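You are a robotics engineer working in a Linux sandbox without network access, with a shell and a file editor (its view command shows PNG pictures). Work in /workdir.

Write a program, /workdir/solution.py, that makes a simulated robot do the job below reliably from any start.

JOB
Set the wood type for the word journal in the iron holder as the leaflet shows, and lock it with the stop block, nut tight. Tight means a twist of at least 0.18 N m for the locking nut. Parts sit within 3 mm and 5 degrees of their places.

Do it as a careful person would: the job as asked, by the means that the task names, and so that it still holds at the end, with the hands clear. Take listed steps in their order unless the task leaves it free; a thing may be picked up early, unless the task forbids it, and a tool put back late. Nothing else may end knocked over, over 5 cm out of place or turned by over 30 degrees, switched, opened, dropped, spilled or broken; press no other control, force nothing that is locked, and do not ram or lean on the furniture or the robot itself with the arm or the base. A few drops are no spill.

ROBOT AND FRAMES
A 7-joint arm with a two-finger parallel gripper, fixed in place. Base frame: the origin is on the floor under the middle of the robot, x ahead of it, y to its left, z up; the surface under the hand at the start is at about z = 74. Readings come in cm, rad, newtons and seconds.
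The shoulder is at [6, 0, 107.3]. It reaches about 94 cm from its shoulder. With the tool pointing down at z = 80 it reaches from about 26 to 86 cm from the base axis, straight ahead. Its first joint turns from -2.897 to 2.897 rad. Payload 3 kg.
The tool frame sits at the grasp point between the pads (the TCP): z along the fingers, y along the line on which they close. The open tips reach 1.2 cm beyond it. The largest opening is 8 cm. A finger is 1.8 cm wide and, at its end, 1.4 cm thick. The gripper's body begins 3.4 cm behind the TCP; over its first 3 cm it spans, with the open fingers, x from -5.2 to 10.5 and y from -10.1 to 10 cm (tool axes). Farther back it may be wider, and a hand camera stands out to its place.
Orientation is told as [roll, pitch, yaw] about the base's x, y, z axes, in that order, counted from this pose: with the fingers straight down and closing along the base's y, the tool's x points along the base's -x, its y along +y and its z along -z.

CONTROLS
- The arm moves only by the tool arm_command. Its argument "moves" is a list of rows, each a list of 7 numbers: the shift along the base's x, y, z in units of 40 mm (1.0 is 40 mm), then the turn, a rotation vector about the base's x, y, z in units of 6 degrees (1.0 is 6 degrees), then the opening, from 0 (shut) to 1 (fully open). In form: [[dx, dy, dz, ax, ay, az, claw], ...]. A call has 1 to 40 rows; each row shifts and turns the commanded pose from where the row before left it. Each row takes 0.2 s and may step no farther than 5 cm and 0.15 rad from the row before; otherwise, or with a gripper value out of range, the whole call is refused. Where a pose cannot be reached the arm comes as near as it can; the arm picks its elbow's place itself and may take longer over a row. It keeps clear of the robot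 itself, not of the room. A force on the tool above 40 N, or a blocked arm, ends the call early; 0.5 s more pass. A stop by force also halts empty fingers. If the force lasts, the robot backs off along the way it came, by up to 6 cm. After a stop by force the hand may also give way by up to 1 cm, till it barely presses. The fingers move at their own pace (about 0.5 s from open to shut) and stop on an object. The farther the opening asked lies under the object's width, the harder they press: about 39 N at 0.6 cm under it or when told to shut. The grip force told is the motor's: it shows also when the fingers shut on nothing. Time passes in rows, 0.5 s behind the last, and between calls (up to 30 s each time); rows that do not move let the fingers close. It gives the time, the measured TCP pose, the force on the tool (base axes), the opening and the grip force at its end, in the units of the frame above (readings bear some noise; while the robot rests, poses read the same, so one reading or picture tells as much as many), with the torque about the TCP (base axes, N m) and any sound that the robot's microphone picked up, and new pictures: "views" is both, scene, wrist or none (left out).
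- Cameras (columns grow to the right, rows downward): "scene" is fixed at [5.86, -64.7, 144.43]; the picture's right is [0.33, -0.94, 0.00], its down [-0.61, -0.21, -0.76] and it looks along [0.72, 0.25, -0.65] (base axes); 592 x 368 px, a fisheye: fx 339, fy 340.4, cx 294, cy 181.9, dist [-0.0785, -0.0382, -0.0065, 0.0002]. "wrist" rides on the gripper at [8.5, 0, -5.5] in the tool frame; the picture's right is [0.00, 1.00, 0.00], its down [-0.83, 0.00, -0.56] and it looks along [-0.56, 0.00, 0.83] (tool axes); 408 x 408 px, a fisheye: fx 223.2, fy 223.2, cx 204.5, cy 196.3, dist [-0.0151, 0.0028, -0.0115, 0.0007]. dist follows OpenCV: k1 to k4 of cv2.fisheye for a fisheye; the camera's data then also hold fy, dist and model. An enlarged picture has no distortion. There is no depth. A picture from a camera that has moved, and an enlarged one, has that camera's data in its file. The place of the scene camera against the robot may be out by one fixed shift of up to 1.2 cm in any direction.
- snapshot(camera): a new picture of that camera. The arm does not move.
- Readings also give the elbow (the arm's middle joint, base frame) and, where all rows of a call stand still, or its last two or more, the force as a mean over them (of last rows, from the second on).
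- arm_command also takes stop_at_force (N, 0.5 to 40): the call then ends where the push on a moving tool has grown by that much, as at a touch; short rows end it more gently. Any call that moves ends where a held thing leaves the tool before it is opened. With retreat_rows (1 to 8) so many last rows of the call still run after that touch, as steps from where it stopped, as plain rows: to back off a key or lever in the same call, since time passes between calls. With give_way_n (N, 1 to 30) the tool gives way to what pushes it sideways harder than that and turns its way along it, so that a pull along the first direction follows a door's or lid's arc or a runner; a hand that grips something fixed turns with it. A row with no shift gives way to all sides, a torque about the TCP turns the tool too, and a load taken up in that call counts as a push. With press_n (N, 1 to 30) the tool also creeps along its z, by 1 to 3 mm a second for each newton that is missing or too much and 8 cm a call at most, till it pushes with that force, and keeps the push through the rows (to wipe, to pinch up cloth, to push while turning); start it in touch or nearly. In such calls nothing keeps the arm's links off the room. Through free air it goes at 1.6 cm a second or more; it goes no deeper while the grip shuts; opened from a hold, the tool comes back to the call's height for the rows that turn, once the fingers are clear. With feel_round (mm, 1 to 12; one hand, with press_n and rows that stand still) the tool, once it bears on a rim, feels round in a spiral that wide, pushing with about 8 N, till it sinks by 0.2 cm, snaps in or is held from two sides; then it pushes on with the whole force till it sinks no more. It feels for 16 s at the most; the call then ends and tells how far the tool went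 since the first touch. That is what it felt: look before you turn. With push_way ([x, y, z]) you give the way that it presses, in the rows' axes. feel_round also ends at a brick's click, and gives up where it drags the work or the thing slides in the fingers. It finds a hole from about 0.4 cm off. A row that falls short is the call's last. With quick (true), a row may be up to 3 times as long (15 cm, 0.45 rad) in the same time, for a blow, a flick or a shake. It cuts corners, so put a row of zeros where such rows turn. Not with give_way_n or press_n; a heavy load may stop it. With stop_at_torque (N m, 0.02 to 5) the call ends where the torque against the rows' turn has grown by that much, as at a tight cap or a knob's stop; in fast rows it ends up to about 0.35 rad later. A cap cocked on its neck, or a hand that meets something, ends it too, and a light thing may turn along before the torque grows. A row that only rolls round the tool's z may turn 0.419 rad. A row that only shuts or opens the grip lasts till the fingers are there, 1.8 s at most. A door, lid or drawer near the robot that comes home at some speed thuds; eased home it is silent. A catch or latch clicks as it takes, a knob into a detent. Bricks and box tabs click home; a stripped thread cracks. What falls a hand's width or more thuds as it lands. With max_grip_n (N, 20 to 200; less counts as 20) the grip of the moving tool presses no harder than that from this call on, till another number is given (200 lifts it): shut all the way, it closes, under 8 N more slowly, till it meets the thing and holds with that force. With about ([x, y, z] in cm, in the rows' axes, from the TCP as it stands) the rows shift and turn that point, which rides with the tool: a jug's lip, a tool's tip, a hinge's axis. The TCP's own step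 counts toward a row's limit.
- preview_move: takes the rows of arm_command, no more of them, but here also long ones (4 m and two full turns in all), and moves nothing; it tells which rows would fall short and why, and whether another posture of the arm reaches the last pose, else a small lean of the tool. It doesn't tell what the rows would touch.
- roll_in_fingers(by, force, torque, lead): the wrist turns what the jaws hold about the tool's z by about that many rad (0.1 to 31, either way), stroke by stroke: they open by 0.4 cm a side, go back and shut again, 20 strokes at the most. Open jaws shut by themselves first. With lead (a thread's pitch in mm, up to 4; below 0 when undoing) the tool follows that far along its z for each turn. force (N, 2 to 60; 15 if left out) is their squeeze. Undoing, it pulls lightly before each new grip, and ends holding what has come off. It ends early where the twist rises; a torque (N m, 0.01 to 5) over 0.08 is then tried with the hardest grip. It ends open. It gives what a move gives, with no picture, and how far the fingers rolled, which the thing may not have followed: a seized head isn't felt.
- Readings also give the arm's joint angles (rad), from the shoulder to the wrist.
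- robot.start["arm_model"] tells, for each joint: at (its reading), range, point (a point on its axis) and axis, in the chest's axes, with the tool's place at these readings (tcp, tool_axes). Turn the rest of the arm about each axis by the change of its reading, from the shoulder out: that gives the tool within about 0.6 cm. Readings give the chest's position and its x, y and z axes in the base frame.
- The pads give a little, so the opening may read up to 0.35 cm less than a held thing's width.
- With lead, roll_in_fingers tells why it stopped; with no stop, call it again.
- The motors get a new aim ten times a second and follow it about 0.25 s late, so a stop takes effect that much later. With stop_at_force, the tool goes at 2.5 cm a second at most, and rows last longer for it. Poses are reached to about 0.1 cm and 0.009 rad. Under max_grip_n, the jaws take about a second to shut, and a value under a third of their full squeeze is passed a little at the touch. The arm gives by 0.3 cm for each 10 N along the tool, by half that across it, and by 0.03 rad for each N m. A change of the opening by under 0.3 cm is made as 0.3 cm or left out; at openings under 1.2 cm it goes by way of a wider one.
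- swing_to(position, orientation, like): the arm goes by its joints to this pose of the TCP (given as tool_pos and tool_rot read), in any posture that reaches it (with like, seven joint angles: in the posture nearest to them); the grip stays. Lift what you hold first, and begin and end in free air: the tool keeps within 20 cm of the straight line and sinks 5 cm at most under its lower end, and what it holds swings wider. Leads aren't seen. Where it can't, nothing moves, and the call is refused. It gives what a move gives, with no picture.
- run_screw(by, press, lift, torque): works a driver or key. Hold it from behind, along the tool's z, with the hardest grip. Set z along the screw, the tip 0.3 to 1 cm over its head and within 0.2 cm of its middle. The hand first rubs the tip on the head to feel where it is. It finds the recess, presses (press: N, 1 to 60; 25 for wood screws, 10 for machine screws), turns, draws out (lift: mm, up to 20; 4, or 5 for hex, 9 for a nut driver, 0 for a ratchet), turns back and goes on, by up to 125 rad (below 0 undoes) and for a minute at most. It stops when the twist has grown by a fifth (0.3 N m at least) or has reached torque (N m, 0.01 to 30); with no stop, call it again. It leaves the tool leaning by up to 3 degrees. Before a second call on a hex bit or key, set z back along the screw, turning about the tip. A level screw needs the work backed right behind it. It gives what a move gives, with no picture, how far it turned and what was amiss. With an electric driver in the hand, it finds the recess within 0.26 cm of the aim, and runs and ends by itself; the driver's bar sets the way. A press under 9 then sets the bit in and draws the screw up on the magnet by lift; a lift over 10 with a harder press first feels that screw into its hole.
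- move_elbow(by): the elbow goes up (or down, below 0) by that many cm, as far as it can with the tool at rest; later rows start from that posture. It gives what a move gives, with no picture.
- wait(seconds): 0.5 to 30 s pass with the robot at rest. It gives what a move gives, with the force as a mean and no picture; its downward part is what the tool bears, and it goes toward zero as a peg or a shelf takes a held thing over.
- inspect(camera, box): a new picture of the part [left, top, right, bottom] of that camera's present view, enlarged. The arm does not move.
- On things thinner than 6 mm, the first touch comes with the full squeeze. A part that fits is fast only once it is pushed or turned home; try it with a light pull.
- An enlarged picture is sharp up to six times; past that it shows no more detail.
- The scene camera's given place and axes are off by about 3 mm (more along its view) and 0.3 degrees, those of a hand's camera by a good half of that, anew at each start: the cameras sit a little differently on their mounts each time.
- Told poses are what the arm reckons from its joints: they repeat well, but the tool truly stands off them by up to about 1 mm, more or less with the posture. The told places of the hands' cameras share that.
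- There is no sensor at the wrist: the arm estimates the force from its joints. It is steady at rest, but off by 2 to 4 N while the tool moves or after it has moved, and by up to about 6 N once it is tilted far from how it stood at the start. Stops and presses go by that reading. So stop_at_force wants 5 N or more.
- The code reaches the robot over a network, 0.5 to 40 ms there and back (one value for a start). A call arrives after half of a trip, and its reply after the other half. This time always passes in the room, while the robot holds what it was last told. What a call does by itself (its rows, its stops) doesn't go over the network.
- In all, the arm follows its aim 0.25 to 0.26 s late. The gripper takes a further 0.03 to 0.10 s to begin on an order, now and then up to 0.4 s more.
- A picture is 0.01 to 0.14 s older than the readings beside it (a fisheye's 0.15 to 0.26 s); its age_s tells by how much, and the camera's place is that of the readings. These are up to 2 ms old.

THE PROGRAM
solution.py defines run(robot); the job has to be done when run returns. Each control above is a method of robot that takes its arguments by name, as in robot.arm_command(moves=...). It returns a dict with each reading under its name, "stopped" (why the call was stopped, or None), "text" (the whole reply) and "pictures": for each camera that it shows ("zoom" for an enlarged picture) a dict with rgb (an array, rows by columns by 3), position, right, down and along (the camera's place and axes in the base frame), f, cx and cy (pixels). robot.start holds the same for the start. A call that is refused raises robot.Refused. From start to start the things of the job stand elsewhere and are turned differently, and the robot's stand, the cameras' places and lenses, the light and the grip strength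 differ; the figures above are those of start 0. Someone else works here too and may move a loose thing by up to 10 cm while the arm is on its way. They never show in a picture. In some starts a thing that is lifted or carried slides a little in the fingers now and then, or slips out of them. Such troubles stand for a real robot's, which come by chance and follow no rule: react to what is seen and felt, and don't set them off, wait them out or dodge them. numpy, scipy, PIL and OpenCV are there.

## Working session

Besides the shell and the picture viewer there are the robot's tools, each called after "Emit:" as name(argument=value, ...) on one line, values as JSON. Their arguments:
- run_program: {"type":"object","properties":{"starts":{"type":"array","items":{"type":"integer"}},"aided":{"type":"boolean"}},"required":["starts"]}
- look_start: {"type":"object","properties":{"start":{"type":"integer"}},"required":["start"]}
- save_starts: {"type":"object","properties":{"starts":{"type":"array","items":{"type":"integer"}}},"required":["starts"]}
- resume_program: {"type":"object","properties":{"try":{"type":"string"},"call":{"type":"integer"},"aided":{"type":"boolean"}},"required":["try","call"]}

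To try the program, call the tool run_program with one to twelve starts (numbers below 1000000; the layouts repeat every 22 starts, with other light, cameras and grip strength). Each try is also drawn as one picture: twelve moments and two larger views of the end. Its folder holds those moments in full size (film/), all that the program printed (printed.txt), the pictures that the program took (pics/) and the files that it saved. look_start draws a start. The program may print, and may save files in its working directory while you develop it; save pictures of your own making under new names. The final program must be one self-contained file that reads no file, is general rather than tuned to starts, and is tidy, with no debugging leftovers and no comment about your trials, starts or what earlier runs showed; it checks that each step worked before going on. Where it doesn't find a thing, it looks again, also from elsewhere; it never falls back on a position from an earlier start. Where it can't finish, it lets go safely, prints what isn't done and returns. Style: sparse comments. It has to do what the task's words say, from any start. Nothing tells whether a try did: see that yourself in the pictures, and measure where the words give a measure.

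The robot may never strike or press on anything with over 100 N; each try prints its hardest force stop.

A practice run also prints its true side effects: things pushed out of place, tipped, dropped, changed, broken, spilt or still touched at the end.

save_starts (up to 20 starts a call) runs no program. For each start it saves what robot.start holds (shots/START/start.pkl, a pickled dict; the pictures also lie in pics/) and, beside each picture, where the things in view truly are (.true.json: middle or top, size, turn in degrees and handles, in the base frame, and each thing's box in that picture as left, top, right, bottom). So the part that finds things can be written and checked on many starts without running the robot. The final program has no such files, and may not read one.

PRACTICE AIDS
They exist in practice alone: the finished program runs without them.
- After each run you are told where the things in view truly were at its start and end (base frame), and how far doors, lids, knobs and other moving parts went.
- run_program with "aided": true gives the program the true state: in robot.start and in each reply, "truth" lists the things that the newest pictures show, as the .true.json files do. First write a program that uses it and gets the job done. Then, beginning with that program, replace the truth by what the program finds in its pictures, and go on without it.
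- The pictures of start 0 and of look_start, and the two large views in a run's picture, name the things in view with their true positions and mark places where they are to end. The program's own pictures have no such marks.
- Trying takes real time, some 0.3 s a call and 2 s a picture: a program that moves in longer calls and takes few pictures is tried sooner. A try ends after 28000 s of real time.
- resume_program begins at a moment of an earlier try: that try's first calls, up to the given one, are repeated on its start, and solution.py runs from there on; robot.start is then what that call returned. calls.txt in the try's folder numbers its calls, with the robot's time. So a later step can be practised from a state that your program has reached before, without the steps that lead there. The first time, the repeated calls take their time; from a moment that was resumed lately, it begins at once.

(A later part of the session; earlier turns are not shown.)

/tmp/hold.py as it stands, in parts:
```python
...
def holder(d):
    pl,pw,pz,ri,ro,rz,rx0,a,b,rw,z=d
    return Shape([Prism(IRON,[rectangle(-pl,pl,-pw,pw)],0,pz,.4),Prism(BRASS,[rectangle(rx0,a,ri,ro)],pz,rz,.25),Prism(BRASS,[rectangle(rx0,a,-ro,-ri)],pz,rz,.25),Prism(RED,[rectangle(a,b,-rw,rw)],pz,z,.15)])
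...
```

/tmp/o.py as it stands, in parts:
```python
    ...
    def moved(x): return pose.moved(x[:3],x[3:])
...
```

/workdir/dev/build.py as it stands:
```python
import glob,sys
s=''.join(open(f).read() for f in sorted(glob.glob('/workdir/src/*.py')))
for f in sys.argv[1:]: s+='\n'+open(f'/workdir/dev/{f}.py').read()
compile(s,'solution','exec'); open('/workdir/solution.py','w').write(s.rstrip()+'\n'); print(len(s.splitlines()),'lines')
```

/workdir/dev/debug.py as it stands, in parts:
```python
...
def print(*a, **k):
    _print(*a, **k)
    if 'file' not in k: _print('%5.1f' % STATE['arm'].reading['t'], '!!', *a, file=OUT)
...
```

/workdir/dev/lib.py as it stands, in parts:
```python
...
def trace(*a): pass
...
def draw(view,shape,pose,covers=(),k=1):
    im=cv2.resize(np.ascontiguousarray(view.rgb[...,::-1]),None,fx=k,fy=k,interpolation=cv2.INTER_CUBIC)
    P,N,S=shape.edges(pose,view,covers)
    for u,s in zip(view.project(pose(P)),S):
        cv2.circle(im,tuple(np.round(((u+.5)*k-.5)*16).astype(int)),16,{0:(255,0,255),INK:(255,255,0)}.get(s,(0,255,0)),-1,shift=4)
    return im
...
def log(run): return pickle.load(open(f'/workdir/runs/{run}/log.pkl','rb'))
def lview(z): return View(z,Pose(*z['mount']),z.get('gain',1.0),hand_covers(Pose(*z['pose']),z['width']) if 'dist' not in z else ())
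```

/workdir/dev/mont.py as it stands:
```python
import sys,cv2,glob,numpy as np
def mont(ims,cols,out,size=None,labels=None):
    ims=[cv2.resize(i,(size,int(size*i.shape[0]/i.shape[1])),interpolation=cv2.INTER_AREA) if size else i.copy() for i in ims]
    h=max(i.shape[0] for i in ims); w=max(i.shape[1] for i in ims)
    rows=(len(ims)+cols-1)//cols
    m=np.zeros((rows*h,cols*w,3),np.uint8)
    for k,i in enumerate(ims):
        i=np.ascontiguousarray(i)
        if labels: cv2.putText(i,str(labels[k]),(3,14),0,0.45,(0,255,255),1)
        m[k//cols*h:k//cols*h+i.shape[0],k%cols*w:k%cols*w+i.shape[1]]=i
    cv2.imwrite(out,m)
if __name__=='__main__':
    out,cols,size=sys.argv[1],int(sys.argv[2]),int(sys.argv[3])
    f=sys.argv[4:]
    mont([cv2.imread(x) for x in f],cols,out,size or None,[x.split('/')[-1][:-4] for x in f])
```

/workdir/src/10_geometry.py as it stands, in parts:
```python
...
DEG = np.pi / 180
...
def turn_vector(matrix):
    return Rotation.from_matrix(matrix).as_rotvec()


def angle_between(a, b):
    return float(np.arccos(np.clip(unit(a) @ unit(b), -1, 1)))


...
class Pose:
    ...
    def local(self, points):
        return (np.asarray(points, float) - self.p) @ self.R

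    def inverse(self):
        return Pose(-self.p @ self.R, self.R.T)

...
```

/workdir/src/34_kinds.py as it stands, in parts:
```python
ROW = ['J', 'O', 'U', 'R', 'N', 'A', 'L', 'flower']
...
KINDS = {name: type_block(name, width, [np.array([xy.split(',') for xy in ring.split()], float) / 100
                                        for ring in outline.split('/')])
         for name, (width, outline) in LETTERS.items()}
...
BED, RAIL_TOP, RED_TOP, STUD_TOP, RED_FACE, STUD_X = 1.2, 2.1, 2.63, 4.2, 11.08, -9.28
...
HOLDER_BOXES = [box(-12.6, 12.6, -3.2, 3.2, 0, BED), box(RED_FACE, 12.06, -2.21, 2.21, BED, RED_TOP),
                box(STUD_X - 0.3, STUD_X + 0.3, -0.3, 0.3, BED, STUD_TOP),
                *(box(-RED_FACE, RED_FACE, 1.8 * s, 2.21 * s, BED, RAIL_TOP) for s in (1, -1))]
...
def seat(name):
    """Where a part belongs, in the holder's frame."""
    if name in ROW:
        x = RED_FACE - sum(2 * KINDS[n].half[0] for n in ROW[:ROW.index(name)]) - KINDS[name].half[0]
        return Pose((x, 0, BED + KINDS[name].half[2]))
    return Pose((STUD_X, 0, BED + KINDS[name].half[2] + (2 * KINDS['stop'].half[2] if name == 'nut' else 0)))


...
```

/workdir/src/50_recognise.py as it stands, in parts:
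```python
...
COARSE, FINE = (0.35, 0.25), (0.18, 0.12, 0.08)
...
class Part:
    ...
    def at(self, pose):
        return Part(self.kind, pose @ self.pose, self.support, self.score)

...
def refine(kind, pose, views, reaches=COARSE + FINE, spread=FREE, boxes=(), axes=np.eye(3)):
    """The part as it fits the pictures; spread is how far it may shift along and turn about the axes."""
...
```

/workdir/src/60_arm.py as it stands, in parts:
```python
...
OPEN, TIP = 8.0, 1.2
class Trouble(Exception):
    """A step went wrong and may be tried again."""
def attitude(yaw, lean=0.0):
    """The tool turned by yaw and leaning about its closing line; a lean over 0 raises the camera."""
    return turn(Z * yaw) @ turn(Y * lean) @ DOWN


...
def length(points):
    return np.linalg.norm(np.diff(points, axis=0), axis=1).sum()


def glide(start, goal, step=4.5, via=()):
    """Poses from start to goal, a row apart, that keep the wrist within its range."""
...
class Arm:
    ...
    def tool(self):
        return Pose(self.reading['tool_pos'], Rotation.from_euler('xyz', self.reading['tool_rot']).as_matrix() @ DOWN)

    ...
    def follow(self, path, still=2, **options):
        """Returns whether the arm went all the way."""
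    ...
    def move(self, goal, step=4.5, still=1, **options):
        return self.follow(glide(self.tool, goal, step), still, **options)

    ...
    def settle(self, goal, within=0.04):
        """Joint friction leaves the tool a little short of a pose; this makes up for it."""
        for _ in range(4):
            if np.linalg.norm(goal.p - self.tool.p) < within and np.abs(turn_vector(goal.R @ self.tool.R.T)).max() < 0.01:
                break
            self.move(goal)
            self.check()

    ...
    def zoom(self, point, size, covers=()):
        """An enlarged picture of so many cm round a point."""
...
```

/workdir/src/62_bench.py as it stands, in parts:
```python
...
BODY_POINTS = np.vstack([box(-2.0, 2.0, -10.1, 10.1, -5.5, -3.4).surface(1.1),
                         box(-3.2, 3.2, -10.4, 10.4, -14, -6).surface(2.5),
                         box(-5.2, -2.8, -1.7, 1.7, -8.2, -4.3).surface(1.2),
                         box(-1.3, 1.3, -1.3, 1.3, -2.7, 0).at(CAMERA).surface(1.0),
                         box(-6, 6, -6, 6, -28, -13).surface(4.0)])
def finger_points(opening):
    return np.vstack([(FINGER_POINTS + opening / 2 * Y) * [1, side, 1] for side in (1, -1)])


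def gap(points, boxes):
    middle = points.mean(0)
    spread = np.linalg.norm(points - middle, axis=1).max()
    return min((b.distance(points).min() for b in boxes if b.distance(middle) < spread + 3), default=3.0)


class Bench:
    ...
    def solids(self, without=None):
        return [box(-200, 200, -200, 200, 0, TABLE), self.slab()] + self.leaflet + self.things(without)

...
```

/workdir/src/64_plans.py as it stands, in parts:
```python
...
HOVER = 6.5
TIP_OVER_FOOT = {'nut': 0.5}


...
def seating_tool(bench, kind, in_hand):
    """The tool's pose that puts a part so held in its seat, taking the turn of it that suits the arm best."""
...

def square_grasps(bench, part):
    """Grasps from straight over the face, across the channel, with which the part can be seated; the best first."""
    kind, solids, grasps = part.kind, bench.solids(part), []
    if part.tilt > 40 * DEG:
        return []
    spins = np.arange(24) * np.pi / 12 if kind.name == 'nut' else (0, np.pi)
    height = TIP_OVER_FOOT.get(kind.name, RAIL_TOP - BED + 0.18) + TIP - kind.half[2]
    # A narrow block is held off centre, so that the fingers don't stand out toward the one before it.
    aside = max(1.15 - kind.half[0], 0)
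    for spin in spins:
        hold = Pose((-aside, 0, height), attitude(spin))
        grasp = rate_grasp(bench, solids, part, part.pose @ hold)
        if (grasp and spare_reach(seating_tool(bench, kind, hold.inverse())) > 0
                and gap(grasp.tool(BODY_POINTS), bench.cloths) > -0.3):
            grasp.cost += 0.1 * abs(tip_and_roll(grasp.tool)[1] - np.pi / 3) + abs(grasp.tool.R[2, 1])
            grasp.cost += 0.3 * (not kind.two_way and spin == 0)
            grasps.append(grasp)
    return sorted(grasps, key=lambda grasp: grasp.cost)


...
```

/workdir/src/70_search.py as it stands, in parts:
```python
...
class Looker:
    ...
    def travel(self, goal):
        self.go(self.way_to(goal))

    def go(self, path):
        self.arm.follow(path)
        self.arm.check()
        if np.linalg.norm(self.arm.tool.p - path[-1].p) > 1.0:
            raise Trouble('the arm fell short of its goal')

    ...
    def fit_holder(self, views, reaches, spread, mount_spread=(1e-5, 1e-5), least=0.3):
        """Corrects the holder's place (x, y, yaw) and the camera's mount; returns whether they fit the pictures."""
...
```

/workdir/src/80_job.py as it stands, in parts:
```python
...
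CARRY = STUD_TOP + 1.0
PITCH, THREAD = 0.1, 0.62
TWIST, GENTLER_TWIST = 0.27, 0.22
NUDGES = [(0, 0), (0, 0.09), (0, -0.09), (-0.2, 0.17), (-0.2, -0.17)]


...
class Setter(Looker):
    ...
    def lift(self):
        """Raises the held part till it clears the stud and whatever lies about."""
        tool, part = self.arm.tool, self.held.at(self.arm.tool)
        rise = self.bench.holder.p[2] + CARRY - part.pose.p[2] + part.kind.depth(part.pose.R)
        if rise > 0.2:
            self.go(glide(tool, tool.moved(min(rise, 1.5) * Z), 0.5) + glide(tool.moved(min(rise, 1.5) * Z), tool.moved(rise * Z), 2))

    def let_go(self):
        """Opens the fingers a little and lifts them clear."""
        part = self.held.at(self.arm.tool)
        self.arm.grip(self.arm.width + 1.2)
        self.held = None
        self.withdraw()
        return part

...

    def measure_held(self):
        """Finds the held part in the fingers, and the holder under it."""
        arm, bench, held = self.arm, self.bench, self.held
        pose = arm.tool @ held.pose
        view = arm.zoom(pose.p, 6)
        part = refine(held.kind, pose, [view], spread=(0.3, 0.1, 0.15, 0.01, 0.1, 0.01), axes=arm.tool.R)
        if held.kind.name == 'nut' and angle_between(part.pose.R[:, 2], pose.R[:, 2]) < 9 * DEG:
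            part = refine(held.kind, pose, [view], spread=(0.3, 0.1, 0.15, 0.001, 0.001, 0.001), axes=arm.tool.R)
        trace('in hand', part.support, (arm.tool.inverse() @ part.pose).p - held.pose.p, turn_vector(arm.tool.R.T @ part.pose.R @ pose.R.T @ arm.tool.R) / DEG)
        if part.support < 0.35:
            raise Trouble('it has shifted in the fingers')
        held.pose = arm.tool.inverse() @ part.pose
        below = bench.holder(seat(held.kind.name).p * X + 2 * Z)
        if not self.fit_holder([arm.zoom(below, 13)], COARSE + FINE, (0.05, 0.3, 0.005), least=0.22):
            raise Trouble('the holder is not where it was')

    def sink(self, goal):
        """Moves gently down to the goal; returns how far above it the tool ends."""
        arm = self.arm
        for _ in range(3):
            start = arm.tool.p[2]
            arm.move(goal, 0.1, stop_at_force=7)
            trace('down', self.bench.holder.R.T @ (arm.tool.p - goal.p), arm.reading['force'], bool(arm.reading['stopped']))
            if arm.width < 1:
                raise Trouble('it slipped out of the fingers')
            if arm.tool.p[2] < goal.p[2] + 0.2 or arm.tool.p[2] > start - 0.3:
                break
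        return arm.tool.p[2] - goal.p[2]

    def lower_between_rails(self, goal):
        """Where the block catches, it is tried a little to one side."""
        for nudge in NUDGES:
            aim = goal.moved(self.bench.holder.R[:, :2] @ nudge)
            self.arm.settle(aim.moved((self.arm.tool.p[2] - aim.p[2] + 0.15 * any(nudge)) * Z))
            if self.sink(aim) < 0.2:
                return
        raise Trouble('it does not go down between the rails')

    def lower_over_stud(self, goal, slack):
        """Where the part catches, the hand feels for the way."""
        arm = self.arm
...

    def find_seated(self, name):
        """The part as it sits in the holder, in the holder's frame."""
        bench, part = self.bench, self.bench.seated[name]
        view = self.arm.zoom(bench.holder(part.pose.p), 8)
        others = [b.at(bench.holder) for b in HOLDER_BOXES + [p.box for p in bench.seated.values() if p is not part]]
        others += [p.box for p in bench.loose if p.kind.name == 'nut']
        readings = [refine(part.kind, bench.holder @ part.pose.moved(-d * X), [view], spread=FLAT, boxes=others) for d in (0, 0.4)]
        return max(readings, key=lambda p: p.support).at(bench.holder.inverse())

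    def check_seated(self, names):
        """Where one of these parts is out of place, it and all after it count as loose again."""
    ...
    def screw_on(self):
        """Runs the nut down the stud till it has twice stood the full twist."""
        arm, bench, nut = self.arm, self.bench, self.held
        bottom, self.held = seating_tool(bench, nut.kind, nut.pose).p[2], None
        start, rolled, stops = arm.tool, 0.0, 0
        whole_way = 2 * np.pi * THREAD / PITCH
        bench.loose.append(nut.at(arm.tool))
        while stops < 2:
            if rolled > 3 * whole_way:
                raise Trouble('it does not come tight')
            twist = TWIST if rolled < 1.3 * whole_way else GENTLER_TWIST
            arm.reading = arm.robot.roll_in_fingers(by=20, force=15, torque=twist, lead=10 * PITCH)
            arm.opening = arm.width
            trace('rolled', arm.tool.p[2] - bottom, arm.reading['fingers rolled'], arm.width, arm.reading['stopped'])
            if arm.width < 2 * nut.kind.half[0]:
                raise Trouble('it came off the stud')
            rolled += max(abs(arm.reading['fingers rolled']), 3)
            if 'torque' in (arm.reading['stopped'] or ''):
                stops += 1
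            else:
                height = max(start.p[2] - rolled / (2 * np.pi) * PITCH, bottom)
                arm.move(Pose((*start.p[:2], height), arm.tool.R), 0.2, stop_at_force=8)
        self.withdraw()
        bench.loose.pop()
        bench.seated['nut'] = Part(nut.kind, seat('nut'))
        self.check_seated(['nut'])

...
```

```bash
cd /workdir; awk '$1>170 && $1<560 || /stopped|sound|preview/' runs/021_start44/trace.txt | grep -v "seated\|hover\|square" | cut -c1-150
```

```text
165.0 put [-0.07,-0.05,0.26] [-2.6,0.2,-0.5] stopped in row 8: the force on the tool changed by as much as was asked; the commanded pose now lies on t
170.9 saw 1 [24.08,-6.46,1.42] U 0.83 0.24 [57.45,28.6,76.05]
170.9 examined U 0.83 0.87 0.0 [57.45,28.6,76.05]
183.5 gripped 3.33 23.9 3.37 [-0.0,0.03,0.05] [-1.5,0.5,-0.6]
192.9 in hand 0.73 [-0.15,0.08,-0.02] [0.12,1.15,-0.05]
192.9 holder 0.82 [-0.02,0.01] 0.09
198.7 down [-0.04,0.02,-0.03] [-3.0,0.1,-0.6] False
201.0 slid [0.03,-0.02,-0.01] [-6.0,3.7,-0.9] False
208.0 saw 1 [-29.37,13.89,1.21] R 0.87 0.68 [34.01,80.76,76.02]
208.0 examined R 0.87 0.9 0.0 [34.01,80.77,76.05]
208.0 shift R 0.62 4.97 [0.55,0.33,-0.77]
215.5 gripped 3.36 23.8 3.38 [0.03,0.05,-0.01] [-2.0,-0.6,1.1]
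      stopped: stopped in row 4: the held thing left the tool; the commanded pose is now the measured one [-0.8, -0.6, -0.6] call 174
219.1 !! While setting the R block: stopped in row 4: the held thing left the tool; the commanded pose is now the measured one.
224.9 holder 0.5 [0.11,0.13] -0.15
229.6 saw 1 [-28.64,9.23,1.35] R 0.28 88.76 [28.15,75.81,76.61]
229.6 saw 1 [-30.34,5.13,0.8] R 0.89 179.42 [27.25,75.81,75.96]
240.2 saw 1 [-30.67,5.57,1.06] R 0.96 179.26 [27.23,75.76,75.88]
252.1 saw 2 [-30.68,5.53,1.01] R 0.9 179.57 [27.21,75.79,75.9]
252.1 examined R 0.9 0.87 179.57 [27.21,75.79,75.9]
252.1 shift R 6.0 4.97 [0.49,0.2,-0.85]
264.7 gripped 3.36 23.6 3.38 [0.05,0.0,0.03] [-2.0,0.8,0.9]
      stopped: stopped in row 8: the held thing left the tool; the commanded pose is now the measured one [-1.8, -1.3, 0.1] call 206
266.7 !! While setting the R block: stopped in row 8: the held thing left the tool; the commanded pose is now the measured one.
272.6 holder 0.52 [0.0,0.03] -0.06
277.3 saw 1 [-30.67,5.55,1.17] R 0.94 178.86 [26.93,75.45,75.92]
287.4 saw 2 [-30.64,5.06,0.94] R 0.82 179.07 [26.91,75.43,75.83]
287.4 examined R 0.82 0.68 180.0 [26.91,75.46,76.06]
287.4 shift R 5.66 4.97 [0.52,0.1,-0.85]
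302.5 gripped 3.36 24.1 3.38 [0.02,0.05,0.01] [-0.9,-1.0,0.8]
312.8 put [0.02,0.04,0.05] [-0.7,-1.1,-0.3] None [-24.62,-6.36,1.62]
319.4 saw 1 [-23.91,-6.33,1.41] R 0.9 90.49 [23.36,62.78,75.92]
330.0 saw 2 [-24.27,-6.39,0.98] R 0.86 90.66 [23.35,62.82,75.88]
330.0 examined R 0.86 0.82 90.66 [23.35,62.82,75.88]
330.0 shift R 2.47 4.97 [-0.36,0.39,-0.85]
346.1 gripped 3.33 24.1 3.38 [0.05,0.11,-0.02] [-2.6,0.1,1.0]
355.0 put [0.03,0.06,0.07] [-1.3,-0.8,2.0] None [-24.53,-6.36,1.82]
360.7 saw 1 [-23.92,-6.32,1.41] R 0.85 0.59 [23.29,63.1,76.0]
360.7 examined R 0.85 0.91 0.0 [23.29,63.09,76.05]
367.8 gripped 3.33 24.2 3.39 [0.06,0.03,0.0] [-1.7,0.4,-0.4]
372.4 in hand 0.79 [-0.07,0.09,0.07] [0.07,1.23,-0.02]
372.4 holder 0.82 [0.0,0.0] -0.19
379.0 down [0.0,-0.06,-0.03] [-3.1,0.8,0.2] False
381.4 slid [0.11,0.04,-0.01] [-5.3,2.5,0.0] False
386.6 saw 1 [16.84,12.38,1.17] N 0.88 0.4 [65.62,47.08,76.01]
386.6 examined N 0.88 0.93 0.0 [65.63,47.08,76.05]
394.4 gripped 3.33 23.9 3.38 [0.07,-0.04,-0.09] [-2.7,-0.1,0.6]
399.7 in hand 0.44 [0.22,0.01,0.07] [0.02,-1.85,-0.01]
399.7 holder 0.78 [0.0,0.0] -0.07
409.0 down [0.07,0.01,0.29] [-1.9,1.7,1.8] True
410.3 down [0.05,0.01,0.27] [-1.3,0.7,6.9] False
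415.8 down [-0.03,0.01,0.26] [-2.6,0.8,2.2] True
421.1 down [0.04,0.01,0.26] [-2.1,1.5,1.8] True
426.2 down [-0.07,-0.08,0.31] [-2.6,0.2,0.8] True
431.8 down [0.0,0.05,0.26] [7.5,8.8,4.0] False
431.8 !! While setting the N block: it does not go down between the rails.
442.1 put [-0.07,0.04,0.28] [-1.8,0.5,0.5] stopped in row 10: the force on the tool changed by as much as was asked; the commanded pose now lies on th
448.1 holder 0.48 [0.08,-0.31] 0.49
463.0 holder 0.71 [-0.04,-0.0] 0.03 [-0.09,-0.0,-0.03] [-0.01,0.17,-0.13]
468.4 saw 1 [23.95,-6.24,1.47] N 0.87 0.66 [57.35,28.92,75.98]
468.4 examined N 0.87 0.92 0.0 [57.34,28.93,76.05]
478.2 gripped 3.33 24.2 3.37 [0.03,-0.03,0.07] [-2.7,0.6,0.5]
482.6 in hand 0.77 [0.01,0.03,0.01] [0.0,0.75,0.01]
482.6 holder 0.76 [0.01,0.08] -0.01
491.2 down [-0.0,-0.01,0.61] [-3.3,-0.3,-0.7] True
493.3 down [0.03,-0.03,0.04] [-2.3,0.3,0.0] False
495.6 slid [0.08,-0.01,-0.05] [-4.2,1.5,0.7] False
502.0 saw 1 [-32.1,1.4,1.08] A 0.89 0.28 [22.99,73.49,75.98]
502.0 examined A 0.89 0.9 0.0 [22.99,73.49,76.05]
513.9 gripped 3.33 23.6 3.38 [-0.04,-0.07,0.02] [-1.5,0.2,-0.7]
521.8 in hand 0.27 [0.12,0.08,0.08] [-0.01,4.63,0.02]
521.8 !! While setting the A block: it has shifted in the fingers.
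527.6 put [-0.05,0.03,0.72] [-1.8,0.9,1.0] stopped in row 5: the force on the tool changed by as much as was asked; the commanded pose now lies on the
533.5 holder 0.48 [0.03,-0.09] 0.18
537.2 saw 1 [23.96,-6.32,1.87] A 0.9 0.52 [57.41,28.81,76.08]
537.2 examined A 0.9 0.94 0.0 [57.42,28.81,76.05]
546.0 gripped 0.0 17.4 3.39 [0.04,-0.02,0.0] [-2.6,1.2,-0.1]
547.1 !! While setting the A block: the fingers did not get it.
553.0 holder 0.49 [0.22,-0.06] 0.2
556.9 saw 1 [23.8,-6.32,1.05]
556.9 saw 1 [27.65,-0.4,0.8] A 0.79 0.15 [65.24,31.07,76.0]
558.9 saw 1 [27.77,0.77,1.1] A 0.89 0.67 [65.24,31.08,75.99]
558.9 examined A 0.89 0.93 0.0 [65.24,31.07,76.05]
      stopped: the twist at the wrist rose to the torque asked for [-1.5, 0.3, -1.0] call 572
      stopped: the twist at the wrist rose to the torque asked for [-1.5, 0.1, 0.5] call 573
```

```bash
cd /workdir && for s in 45 46 47 48 51 52; do echo "== $s"; grep -m1 gripped runs/021_start$s/trace.txt;  grep -E "!!|sound|preview|rolled|felt|True$|calls" runs/021_start$s/trace.txt | cut -c1-120; done; grep -B8 -A3 "did not get" runs/021_start46/trace.txt | cut -c1-150;  grep -B8 -A3 "shifted" runs/021_start47/trace.txt | cut -c1-150
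```

```text
== 45
 74.2 gripped 3.31 26.1 3.38 [0.03,0.02,-0.01] [0.7,0.9,0.4]
435.1 down [0.01,0.06,1.51] [0.3,1.3,1.0] True
436.7 down [0.02,0.06,1.51] [0.4,1.1,0.6] True
439.7 felt [0.01,0.04,-0.3] stopped in row 3: it sank and bears again, or is held from two sides; the commanded pose is 
469.1 down [-0.08,-0.03,-0.04] [0.2,0.5,1.4] True
529.8 rolled 0.23 19.37 3.69 None
590.2 rolled 0.04 15.71 3.76 None
623.2 rolled 0.0 2.6 3.76 the twist at the wrist rose to the torque asked for
700.0 rolled 0.17 13.51 3.69 the twist at the wrist rose to the torque asked for
704.0 !! The type is set and locked.
calls 362 pics 113 real 1031
== 46
 73.8 gripped 0.0 16.7 3.37 [0.04,-0.03,0.06] [-0.7,1.1,0.1]
 74.9 !! While setting the J block: the fingers did not get it.
161.3 !! While setting the U block: stopped in row 8: the held thing left the tool; the commanded pose is now the measur
331.5 !! While setting the A block: stopped in row 6: the held thing left the tool; the commanded pose is now the measur
414.2 !! While setting the flower block: stopped in row 9: the held thing left the tool; the commanded pose is now the m
513.5 down [-0.0,0.05,1.54] [-0.6,0.4,1.1] True
514.9 down [-0.0,0.06,1.54] [-0.7,0.2,1.4] True
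520.9 felt [-0.12,0.0,-0.24] stopped in row 3: it sank and bears again, or is held from two sides; the commanded pose is
551.5 down [0.04,-0.0,0.09] [-0.5,-0.3,0.4] True
611.2 rolled 0.43 19.37 3.76 None
685.4 rolled 0.04 18.27 3.77 the twist at the wrist rose to the torque asked for
708.9 rolled 0.09 1.87 3.77 the twist at the wrist rose to the torque asked for
713.0 !! The type is set and locked.
calls 473 pics 158 real 1000
== 47
 72.9 gripped 3.32 21.4 3.38 [0.04,-0.0,0.04] [0.8,0.0,-1.1]
107.5 !! While setting the O block: it has shifted in the fingers.
171.7 down [-0.02,0.03,0.7] [2.7,0.6,1.2] True
467.4 down [-0.03,0.03,0.04] [0.7,0.6,1.3] True
527.2 rolled 0.54 19.2 3.75 None
602.5 rolled 0.27 18.26 3.78 the twist at the wrist rose to the torque asked for
612.7 rolled 0.28 0.04 3.78 the twist at the wrist rose to the torque asked for
616.7 !! The type is set and locked.
calls 370 pics 116 real 859
== 48
 79.8 gripped 3.33 22.1 3.38 [0.05,0.01,0.07] [1.9,-0.9,0.1]
438.4 down [0.03,-0.02,1.54] [0.2,-0.1,0.5] True
531.3 rolled 0.34 18.85 3.75 None
599.8 rolled 0.14 18.85 3.75 None
620.2 rolled -0.04 0.37 3.77 the twist at the wrist rose to the torque asked for
630.5 rolled -0.05 0.02 3.77 the twist at the wrist rose to the torque asked for
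634.6 !! The type is set and locked.
calls 366 pics 114 real 892
== 51
 67.4 gripped 3.35 21.2 3.38 [0.02,0.08,-0.0] [-0.6,0.4,0.9]
391.7 down [0.03,0.03,1.58] [-0.7,-0.1,2.7] True
393.2 down [0.03,0.03,1.58] [-0.6,0.0,3.3] True
398.7 felt [-0.1,-0.03,-0.21] stopped in row 3: it sank and bears again, or is held from two sides; the commanded pose i
424.6 down [-0.0,0.0,0.04] [0.1,-2.7,0.1] True
484.5 rolled 0.37 19.37 3.74 None
560.5 rolled 0.08 18.26 3.78 the twist at the wrist rose to the torque asked for
628.1 rolled 0.08 16.6 3.71 None
650.3 rolled -0.01 1.1 3.78 the twist at the wrist rose to the torque asked for
654.3 !! The type is set and locked.
calls 333 pics 107 real 938
== 52
 78.2 gripped 3.31 39.0 3.37 [-0.0,-0.01,0.0] [-2.0,-0.1,0.3]
386.3 !! While setting the flower block: stopped in row 8: the held thing left the tool; the commanded pose is now the m
485.2 down [-0.02,-0.06,0.05] [-2.1,0.7,0.6] True
546.7 rolled 0.25 18.85 3.77 None
606.9 rolled 0.02 15.71 3.77 None
640.0 rolled -0.0 3.21 3.77 the twist at the wrist rose to the torque asked for
651.3 rolled -0.0 0.02 3.77 the twist at the wrist rose to the torque asked for
655.3 !! The type is set and locked.
calls 395 pics 128 real 938
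 48.1 saw 1 [42.94,-0.49,0.8] J 0.53 91.39 [61.29,-41.49,74.75]
 48.1 saw 1 [27.13,3.59,0.8] J 0.87 0.37 [65.98,-22.72,76.06]
 48.1 saw 1 [41.24,-2.1,0.8] flower 0.5 178.74 [59.97,-40.42,75.19]
 66.0 saw 1 [26.29,3.58,1.16] J 0.87 0.33 [66.01,-22.73,76.04]
 66.0 examined J 0.87 0.95 0.0 [66.02,-22.73,76.05]
 66.0 square 0.06 4.97
 69.0 hover 0.94 [0.02,0.02,-0.05]
 73.8 gripped 0.0 16.7 3.37 [0.04,-0.03,0.06] [-0.7,1.1,0.1]
 74.9 !! While setting the J block: the fingers did not get it.
 80.9 holder 0.54 [-0.0,-0.03] -0.02
 83.6 saw 1 [26.29,3.6,1.15] nut -0.36 93.84 [64.1,-24.93,76.24]
 83.6 saw 1 [26.1,-1.4,0.8] J 0.87 0.5 [60.8,-21.63,76.07]
 85.0 slid [-0.04,0.04,0.01] [-4.6,2.6,0.9] False
 89.0 seated J 0.71 [-0.02,0.02,0.0] [-0.0,-0.0,0.43]
 92.0 saw 1 [-28.54,-5.93,1.21] O 0.91 0.24 [17.73,69.68,76.09]
 92.0 examined O 0.91 0.94 0.0 [17.72,69.69,76.05]
 92.0 square 0.14 4.97
 97.3 hover 0.96 [-0.05,-0.03,-0.01]
101.9 gripped 3.32 20.4 3.37 [0.02,0.04,0.04] [2.1,0.7,0.3]
107.5 in hand 0.18 [0.04,-0.06,-0.0] [0.02,0.37,-0.03]
107.5 !! While setting the O block: it has shifted in the fingers.
113.5 put [0.02,0.02,0.47] [0.4,-0.3,3.0] stopped in row 8: the force on the tool changed by as much as was asked; the commanded pose now lies on the 
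119.6 holder 0.56 [-0.0,0.02] 0.09
121.3 seated J 0.65 [-0.05,0.01,0.0] [0.0,-0.0,0.02]
```

```bash
cd /workdir && cat > dev/inhand.py <<'EOF'
exec(open('/workdir/dev/lib.py').read())
import re
ims=[]
for run in sys.argv[1:]:
    L=log(run); name=None; out=[]
    for line in open(f'/workdir/runs/{run}/trace.txt'):
        m=re.match(r'\s*([\d.]+) examined (\w+)',line)
        if m: name=m[2]
        m=re.match(r'\s*([\d.]+) in hand ([\d.]+) (\S+)',line)
        if not m: continue
        t=float(m[1]); z=[z for z in L if abs(float(z['tag'])-t)<=0.56 and 'dist' not in z][0]
        v=lview(z); tool=Pose(*z['pose']); kind=KINDS[name]
        height=TIP_OVER_FOOT.get(name,RAIL_TOP-BED+0.18)+TIP-kind.half[2]
        best=None
        for spin in (0,np.pi):
            hold=Pose((-max(1.15-kind.half[0],0),0,height),attitude(spin)); pose=tool@hold.inverse()
            rs=[refine(kind,pose.moved(d*tool.R[:,2]),[v],spread=(0.3,0.1,0.2,0.01,0.1,0.01),axes=tool.R) for d in (0,0.3,0.6,0.9)]
            b=max(rs,key=lambda p:p.support)
            if best is None or b.support>best[0].support: best=b,pose,[round(p.support,2) for p in rs]
        b,pose,ss=best
        d=(b.pose.p-pose.p)@tool.R
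        print(run[4:],t,name,m[2],m[3],'->',*ss,d.round(2),(turn_vector(tool.R.T@b.pose.R@pose.R.T@tool.R)/DEG).round(1)[1])
        if float(m[2])<0.6: ims.append(draw(v,kind.shape,b.pose))
if ims: mont(ims,4,'/tmp/a.png',408,['']*len(ims))
EOF
python3 dev/inhand.py 021_start44 021_start47 019_start13
```

```text
start44 101.1 J 0.8 [-0.18,0.07,0.08] -> 0.81 0.34 0.16 0.12 [-0.24  0.07  0.04] 1.0
start44 127.8 O 0.81 [-0.06,0.11,0.02] -> 0.81 0.8 0.41 0.25 [-0.05  0.11  0.04] 0.4
start44 192.9 U 0.73 [-0.15,0.08,-0.02] -> 0.73 0.45 0.2 0.3 [-0.16  0.08  0.02] 1.4
start44 372.4 R 0.79 [-0.07,0.09,0.07] -> 0.8 0.79 0.32 0.26 [-0.09  0.1   0.08] 1.2
start44 399.7 N 0.44 [0.22,0.01,0.07] -> 0.7 0.74 0.74 0.24 [-0.15  0.09  0.37] 1.9
start44 482.6 N 0.77 [0.01,0.03,0.01] -> 0.77 0.77 0.38 0.17 [-0.03  0.03  0.07] 0.8
start44 521.8 A 0.27 [0.12,0.08,0.08] -> 0.2 0.8 0.83 0.84 [-0.22  0.02  0.8 ] 0.2
start44 572.6 A 0.84 [-0.07,0.05,-0.06] -> 0.84 0.31 0.18 0.2 [-0.08  0.05 -0.11] 0.7
start44 600.4 L 0.83 [-0.02,0.01,0.01] -> 0.83 0.83 0.39 0.3 [0.   0.01 0.06] 0.3
start44 632.7 flower 0.73 [-0.06,0.05,0.15] -> 0.74 0.75 0.36 0.24 [-0.11  0.05  0.16] 1.0
start44 678.9 stop 0.93 [-0.22,0.03,0.05] -> 0.93 0.93 0.3 0.3 [-0.28  0.02  0.11] -1.1
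start44 713.7 nut 0.87 [0.01,0.01,0.01] -> 0.87 0.85 0.1 0.12 [0.03 0.01 0.03] -0.0
start47 77.0 J 0.87 [0.0,-0.1,-0.01] -> 0.87 0.81 0.33 0.15 [-0.   -0.1   0.02] 1.4
start47 107.5 O 0.18 [0.04,-0.06,-0.0] -> 0.16 0.84 0.85 0.83 [ 0.17 -0.08  0.55] -2.4
start47 136.0 O 0.81 [0.08,-0.1,-0.0] -> 0.82 0.78 0.45 0.21 [ 0.07 -0.1  -0.01] 1.0
start47 163.1 U 0.79 [-0.02,-0.07,0.03] -> 0.78 0.78 0.36 0.17 [-0.03 -0.07  0.1 ] 0.6
start47 225.4 R 0.84 [0.16,-0.1,-0.0] -> 0.84 0.84 0.52 0.27 [ 0.24 -0.09  0.05] 0.6
start47 253.9 N 0.88 [0.12,-0.1,0.04] -> 0.87 0.86 0.44 0.13 [ 0.17 -0.09  0.06] 1.2
start47 279.8 A 0.89 [-0.03,-0.06,-0.05] -> 0.89 0.88 0.15 0.17 [-0.07 -0.05 -0.05] 0.0
start47 309.1 L 0.86 [0.06,-0.11,-0.05] -> 0.88 0.81 0.14 0.21 [ 0.06 -0.11 -0.07] 0.9
start47 348.7 flower 0.75 [0.12,-0.09,0.05] -> 0.74 0.66 0.28 0.1 [ 0.05 -0.09  0.  ] 0.9
start47 428.3 stop 0.9 [-0.1,-0.1,0.08] -> 0.93 0.93 0.25 0.2 [-0.18 -0.1   0.1 ] -1.1
start47 460.1 nut 0.88 [0.13,-0.09,0.08] -> 0.89 0.87 0.79 0.07 [ 0.09 -0.08  0.09] -0.5
start13 76.0 J 0.86 [-0.01,-0.05,0.01] -> 0.86 0.42 0.23 0.15 [-0.03 -0.05 -0.04] 1.4
start13 102.7 O 0.85 [0.07,-0.1,0.01] -> 0.85 0.83 0.68 0.27 [ 0.11 -0.1  -0.02] -0.0
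start13 138.3 U 0.76 [0.13,-0.11,0.04] -> 0.76 0.76 0.45 0.2 [ 0.07 -0.11  0.07] 0.7
start13 234.3 R 0.84 [0.14,-0.08,0.06] -> 0.84 0.83 0.48 0.28 [ 0.09 -0.08 -0.01] 0.8
start13 263.2 N 0.73 [-0.1,-0.02,-0.06] -> 0.73 0.43 0.27 0.28 [-0.11 -0.02 -0.11] 0.9
start13 319.1 A 0.67 [-0.09,0.0,0.2] -> 0.71 0.72 0.35 0.34 [-0.2  -0.    0.31] 2.9
start13 350.3 L 0.66 [-0.18,-0.01,-0.01] -> 0.66 0.33 0.22 0.09 [-0.16 -0.01 -0.06] 0.7
start13 384.6 flower 0.85 [0.06,-0.1,0.01] -> 0.85 0.85 0.35 0.22 [ 0.01 -0.1   0.09] -0.2
start13 501.2 stop 0.93 [-0.02,-0.07,0.14] -> 0.93 0.93 0.93 0.26 [-0.   -0.07  0.11] -0.3
start13 611.0 stop 0.92 [0.0,-0.08,0.08] -> 0.92 0.93 0.92 0.26 [-0.06 -0.09  0.21] -1.0
start13 711.1 nut 0.89 [0.1,-0.11,0.07] -> 0.9 0.88 0.12 0.08 [ 0.01 -0.11  0.07] -0.3
```

View /tmp/a.png

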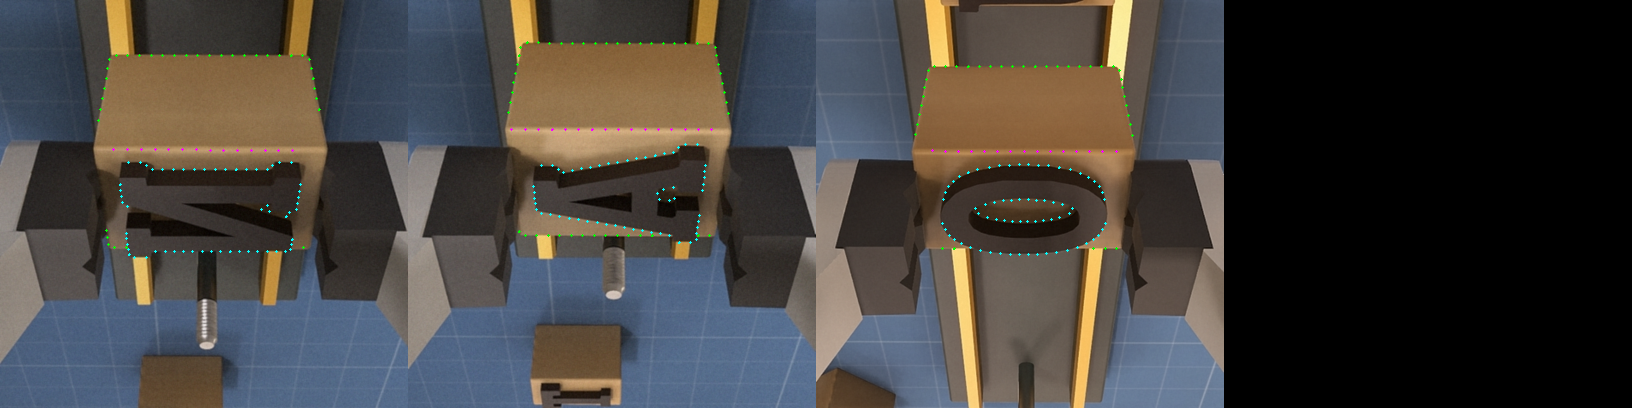

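```bash
cd /workdir && python3 - <<'EOF'
def sub(f,a,b,n=1):
    s=open(f).read(); assert s.count(a)==n,(f,a,s.count(a)); open(f,'w').write(s.replace(a,b))
J,P='src/80_job.py','src/64_plans.py'
s=open(J).read()
a=s.index("    def measure_held(self"); b=s.index("    def find_seated(self")
s=s[:a]+'''    def measure_held(self):
        """Finds the held part in the fingers, down which it may have slid, and the holder under it."""
        arm, bench, held = self.arm, self.bench, self.held
        pose, axes = arm.tool @ held.pose, arm.tool.R
        view = arm.zoom(pose.p, 6)
        part = max((refine(held.kind, pose.moved(slid * axes[:, 2]), [view], spread=IN_HAND, axes=axes)
                    for slid in (0, 0.35, 0.7)), key=lambda p: p.support - 0.2 * length([p.pose.p, pose.p]))
        if held.kind.name == 'nut' and angle_between(part.pose.R[:, 2], pose.R[:, 2]) < 9 * DEG:
            part = refine(held.kind, Pose(part.pose.p, pose.R), [view], spread=IN_HAND[:3] + (0.001,) * 3, axes=axes)
        trace('in hand', part.support, (arm.tool.inverse() @ part.pose).p - held.pose.p, turn_vector(arm.tool.R.T @ part.pose.R @ pose.R.T @ arm.tool.R) / DEG)
        if part.support < 0.5:
            raise Trouble('it has shifted in the fingers')
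        held.pose = arm.tool.inverse() @ part.pose
        below = bench.holder(seat(held.kind.name).p * X + 2 * Z)
        if not self.fit_holder([arm.zoom(below, 13)], COARSE + FINE, (0.05, 0.3, 0.005), least=0.22):
            raise Trouble('the holder is not where it was')

    def line_up(self, aside):
        """Brings the held part just over its place, so far aside; returns the tool's pose for sitting there."""
        arm, bench, kind = self.arm, self.bench, self.held.kind
        foot, aside = seat(kind.name).p[2] - kind.half[2], bench.holder.R[:, :2] @ aside
        self.lift()
        self.travel(seating_tool(bench, kind, self.held.pose).moved(aside + (CARRY - foot) * Z))
        self.measure_held()
        goal = seating_tool(bench, kind, self.held.pose).moved(aside + 0.06 * Z)
        fingers = bench.holder.local(goal(finger_points(arm.width)))
        if gap(fingers, HOLDER_BOXES) < 0.02 or gap(goal(BODY_POINTS), bench.solids()) < 0.3:
            raise Trouble('the hand has no room to set it')
        above = goal.moved(((RED_TOP + 1.0 if kind.name in ROW else STUD_TOP + 0.2) - foot) * Z)
        self.go(glide(arm.tool, above, 1.0))
        arm.settle(above)
        return goal

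    def sink(self, goal):
        """Moves gently down to the goal; returns how far above it the tool ends."""
        arm = self.arm
        for _ in range(3):
            start = arm.tool.p[2]
            arm.move(goal, 0.1, stop_at_force=7)
            trace('down', self.bench.holder.R.T @ (arm.tool.p - goal.p), arm.reading['force'], bool(arm.reading['stopped']))
            if arm.width < 1:
                raise Trouble('it slipped out of the fingers')
            if arm.tool.p[2] < goal.p[2] + 0.2 or arm.tool.p[2] > start - 0.3:
                break
        return arm.tool.p[2] - goal.p[2]

    def set_type(self):
        """Lowers the held block between the rails and slides it up to the one before."""
        arm, bench = self.arm, self.bench
        behind = [seat(name).p[0] - part.pose.p[0] for name, part in bench.seated.items()][-1:]
        back = 0.3 + max(behind + [0])
        for farther, across in NUDGES:
            goal = self.line_up((-back - farther, across))
            height = self.sink(goal)
            if height < 0.55:
                goal = goal.moved((back + farther + 0.2) * bench.holder.R[:, 0] + (height + 0.08) * (height > 0.15) * Z)
                arm.move(goal, 0.07, stop_at_force=10)
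                trace('slid', bench.holder.R.T @ (arm.tool.p - goal.p), arm.reading['force'], bool(arm.reading['stopped']))
                return
        raise Trouble('it does not go down between the rails')

    def set_on_stud(self, aside, height, slack):
        """Lowers the held part till it is so high over its seat; where it catches, the hand feels for the way."""
        arm = self.arm
        goal = self.line_up(aside).moved(height * Z)
        self.sink(goal)
        for _ in range(4):
            if arm.tool.p[2] < goal.p[2] + slack:
                return
            arm.follow([], 3, press_n=8, feel_round=3)
            trace('felt', self.bench.holder.R.T @ (arm.tool.p - goal.p), arm.reading['stopped'])
        raise Trouble('it does not go down over the stud')

    def seat_held(self):
        bench, kind = self.bench, self.held.kind
        if kind.name == 'nut':
            self.set_on_stud((0, 0), THREAD - 0.2, 0.3)
            self.screw_on()
            return
        if kind.name in ROW:
            self.set_type()
        elif self.arm.width < kind.half[:2].sum() - 0.03:
            self.set_on_stud((-0.06, 0), 0, 0.55)
        else:
            raise Trouble('it was taken by its longer side')
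        self.let_go()
        bench.seated[kind.name] = Part(kind, seat(kind.name))
        self.check_seated(list(bench.seated)[-2:])

'''+s[b:]
open(J,'w').write(s)
sub(J,"NUDGES = [(0, 0), (0, 0.09), (0, -0.09), (-0.2, 0.17), (-0.2, -0.17)]\n","NUDGES = [(0, 0), (0.1, 0.09), (0.1, -0.09), (0.3, 0.17), (0.3, -0.17)]\nIN_HAND = (0.3, 0.1, 0.17, 0.01, 0.1, 0.01)\n")
sub(J,"""        arm, bench, nut = self.arm, self.bench, self.held
        bottom, self.held = seating_tool(bench, nut.kind, nut.pose).p[2], None
        start, rolled, stops = arm.tool, 0.0, 0
        whole_way = 2 * np.pi * THREAD / PITCH
        bench.loose.append(nut.at(arm.tool))
""","""        arm, bench, nut = self.arm, self.bench, self.held
        bottom = np.r_[arm.tool.p[:2], bench.holder(seat('nut').p)[2] + grasp_height(nut.kind)]
        whole_way, rolled, stops = 2 * np.pi * THREAD / PITCH, 0.0, 0
        bench.loose.append(nut.at(arm.tool))
        self.held = None
""")
sub(J,"trace('rolled', arm.tool.p[2] - bottom,","trace('rolled', arm.tool.p[2] - bottom[2],")
sub(J,"""            if 'torque' in (arm.reading['stopped'] or ''):
                stops += 1
            else:
                height = max(start.p[2] - rolled / (2 * np.pi) * PITCH, bottom)
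                arm.move(Pose((*start.p[:2], height), arm.tool.R), 0.2, stop_at_force=8)
""","""            stops += 'torque' in (arm.reading['stopped'] or '')
            arm.move(Pose(bottom + THREAD * max(1 - rolled / whole_way, 0) * Z, arm.tool.R), 0.2, stop_at_force=8)
""")
sub(P,"TIP_OVER_FOOT = {'nut': 0.5}\n","")
sub(P,"""def square_grasps(bench, part):
""",'''def grasp_height(kind):
    """How far over a part's middle the TCP is: the tips stay over the rails, or over the nut's hub."""
    return (0.5 if kind.name == 'nut' else RAIL_TOP - BED + 0.18) + TIP - kind.half[2]


def square_grasps(bench, part):
''')
sub(P,"    height = TIP_OVER_FOOT.get(kind.name, RAIL_TOP - BED + 0.18) + TIP - kind.half[2]\n","")
sub(P,"Pose((-aside, 0, height), attitude(spin))","Pose((-aside, 0, grasp_height(kind)), attitude(spin))")
sub('dev/inhand.py',"TIP_OVER_FOOT.get(name,RAIL_TOP-BED+0.18)+TIP-kind.half[2]","grasp_height(kind)")
EOF
python3 dev/build.py debug
```

```text
1765 lines
```

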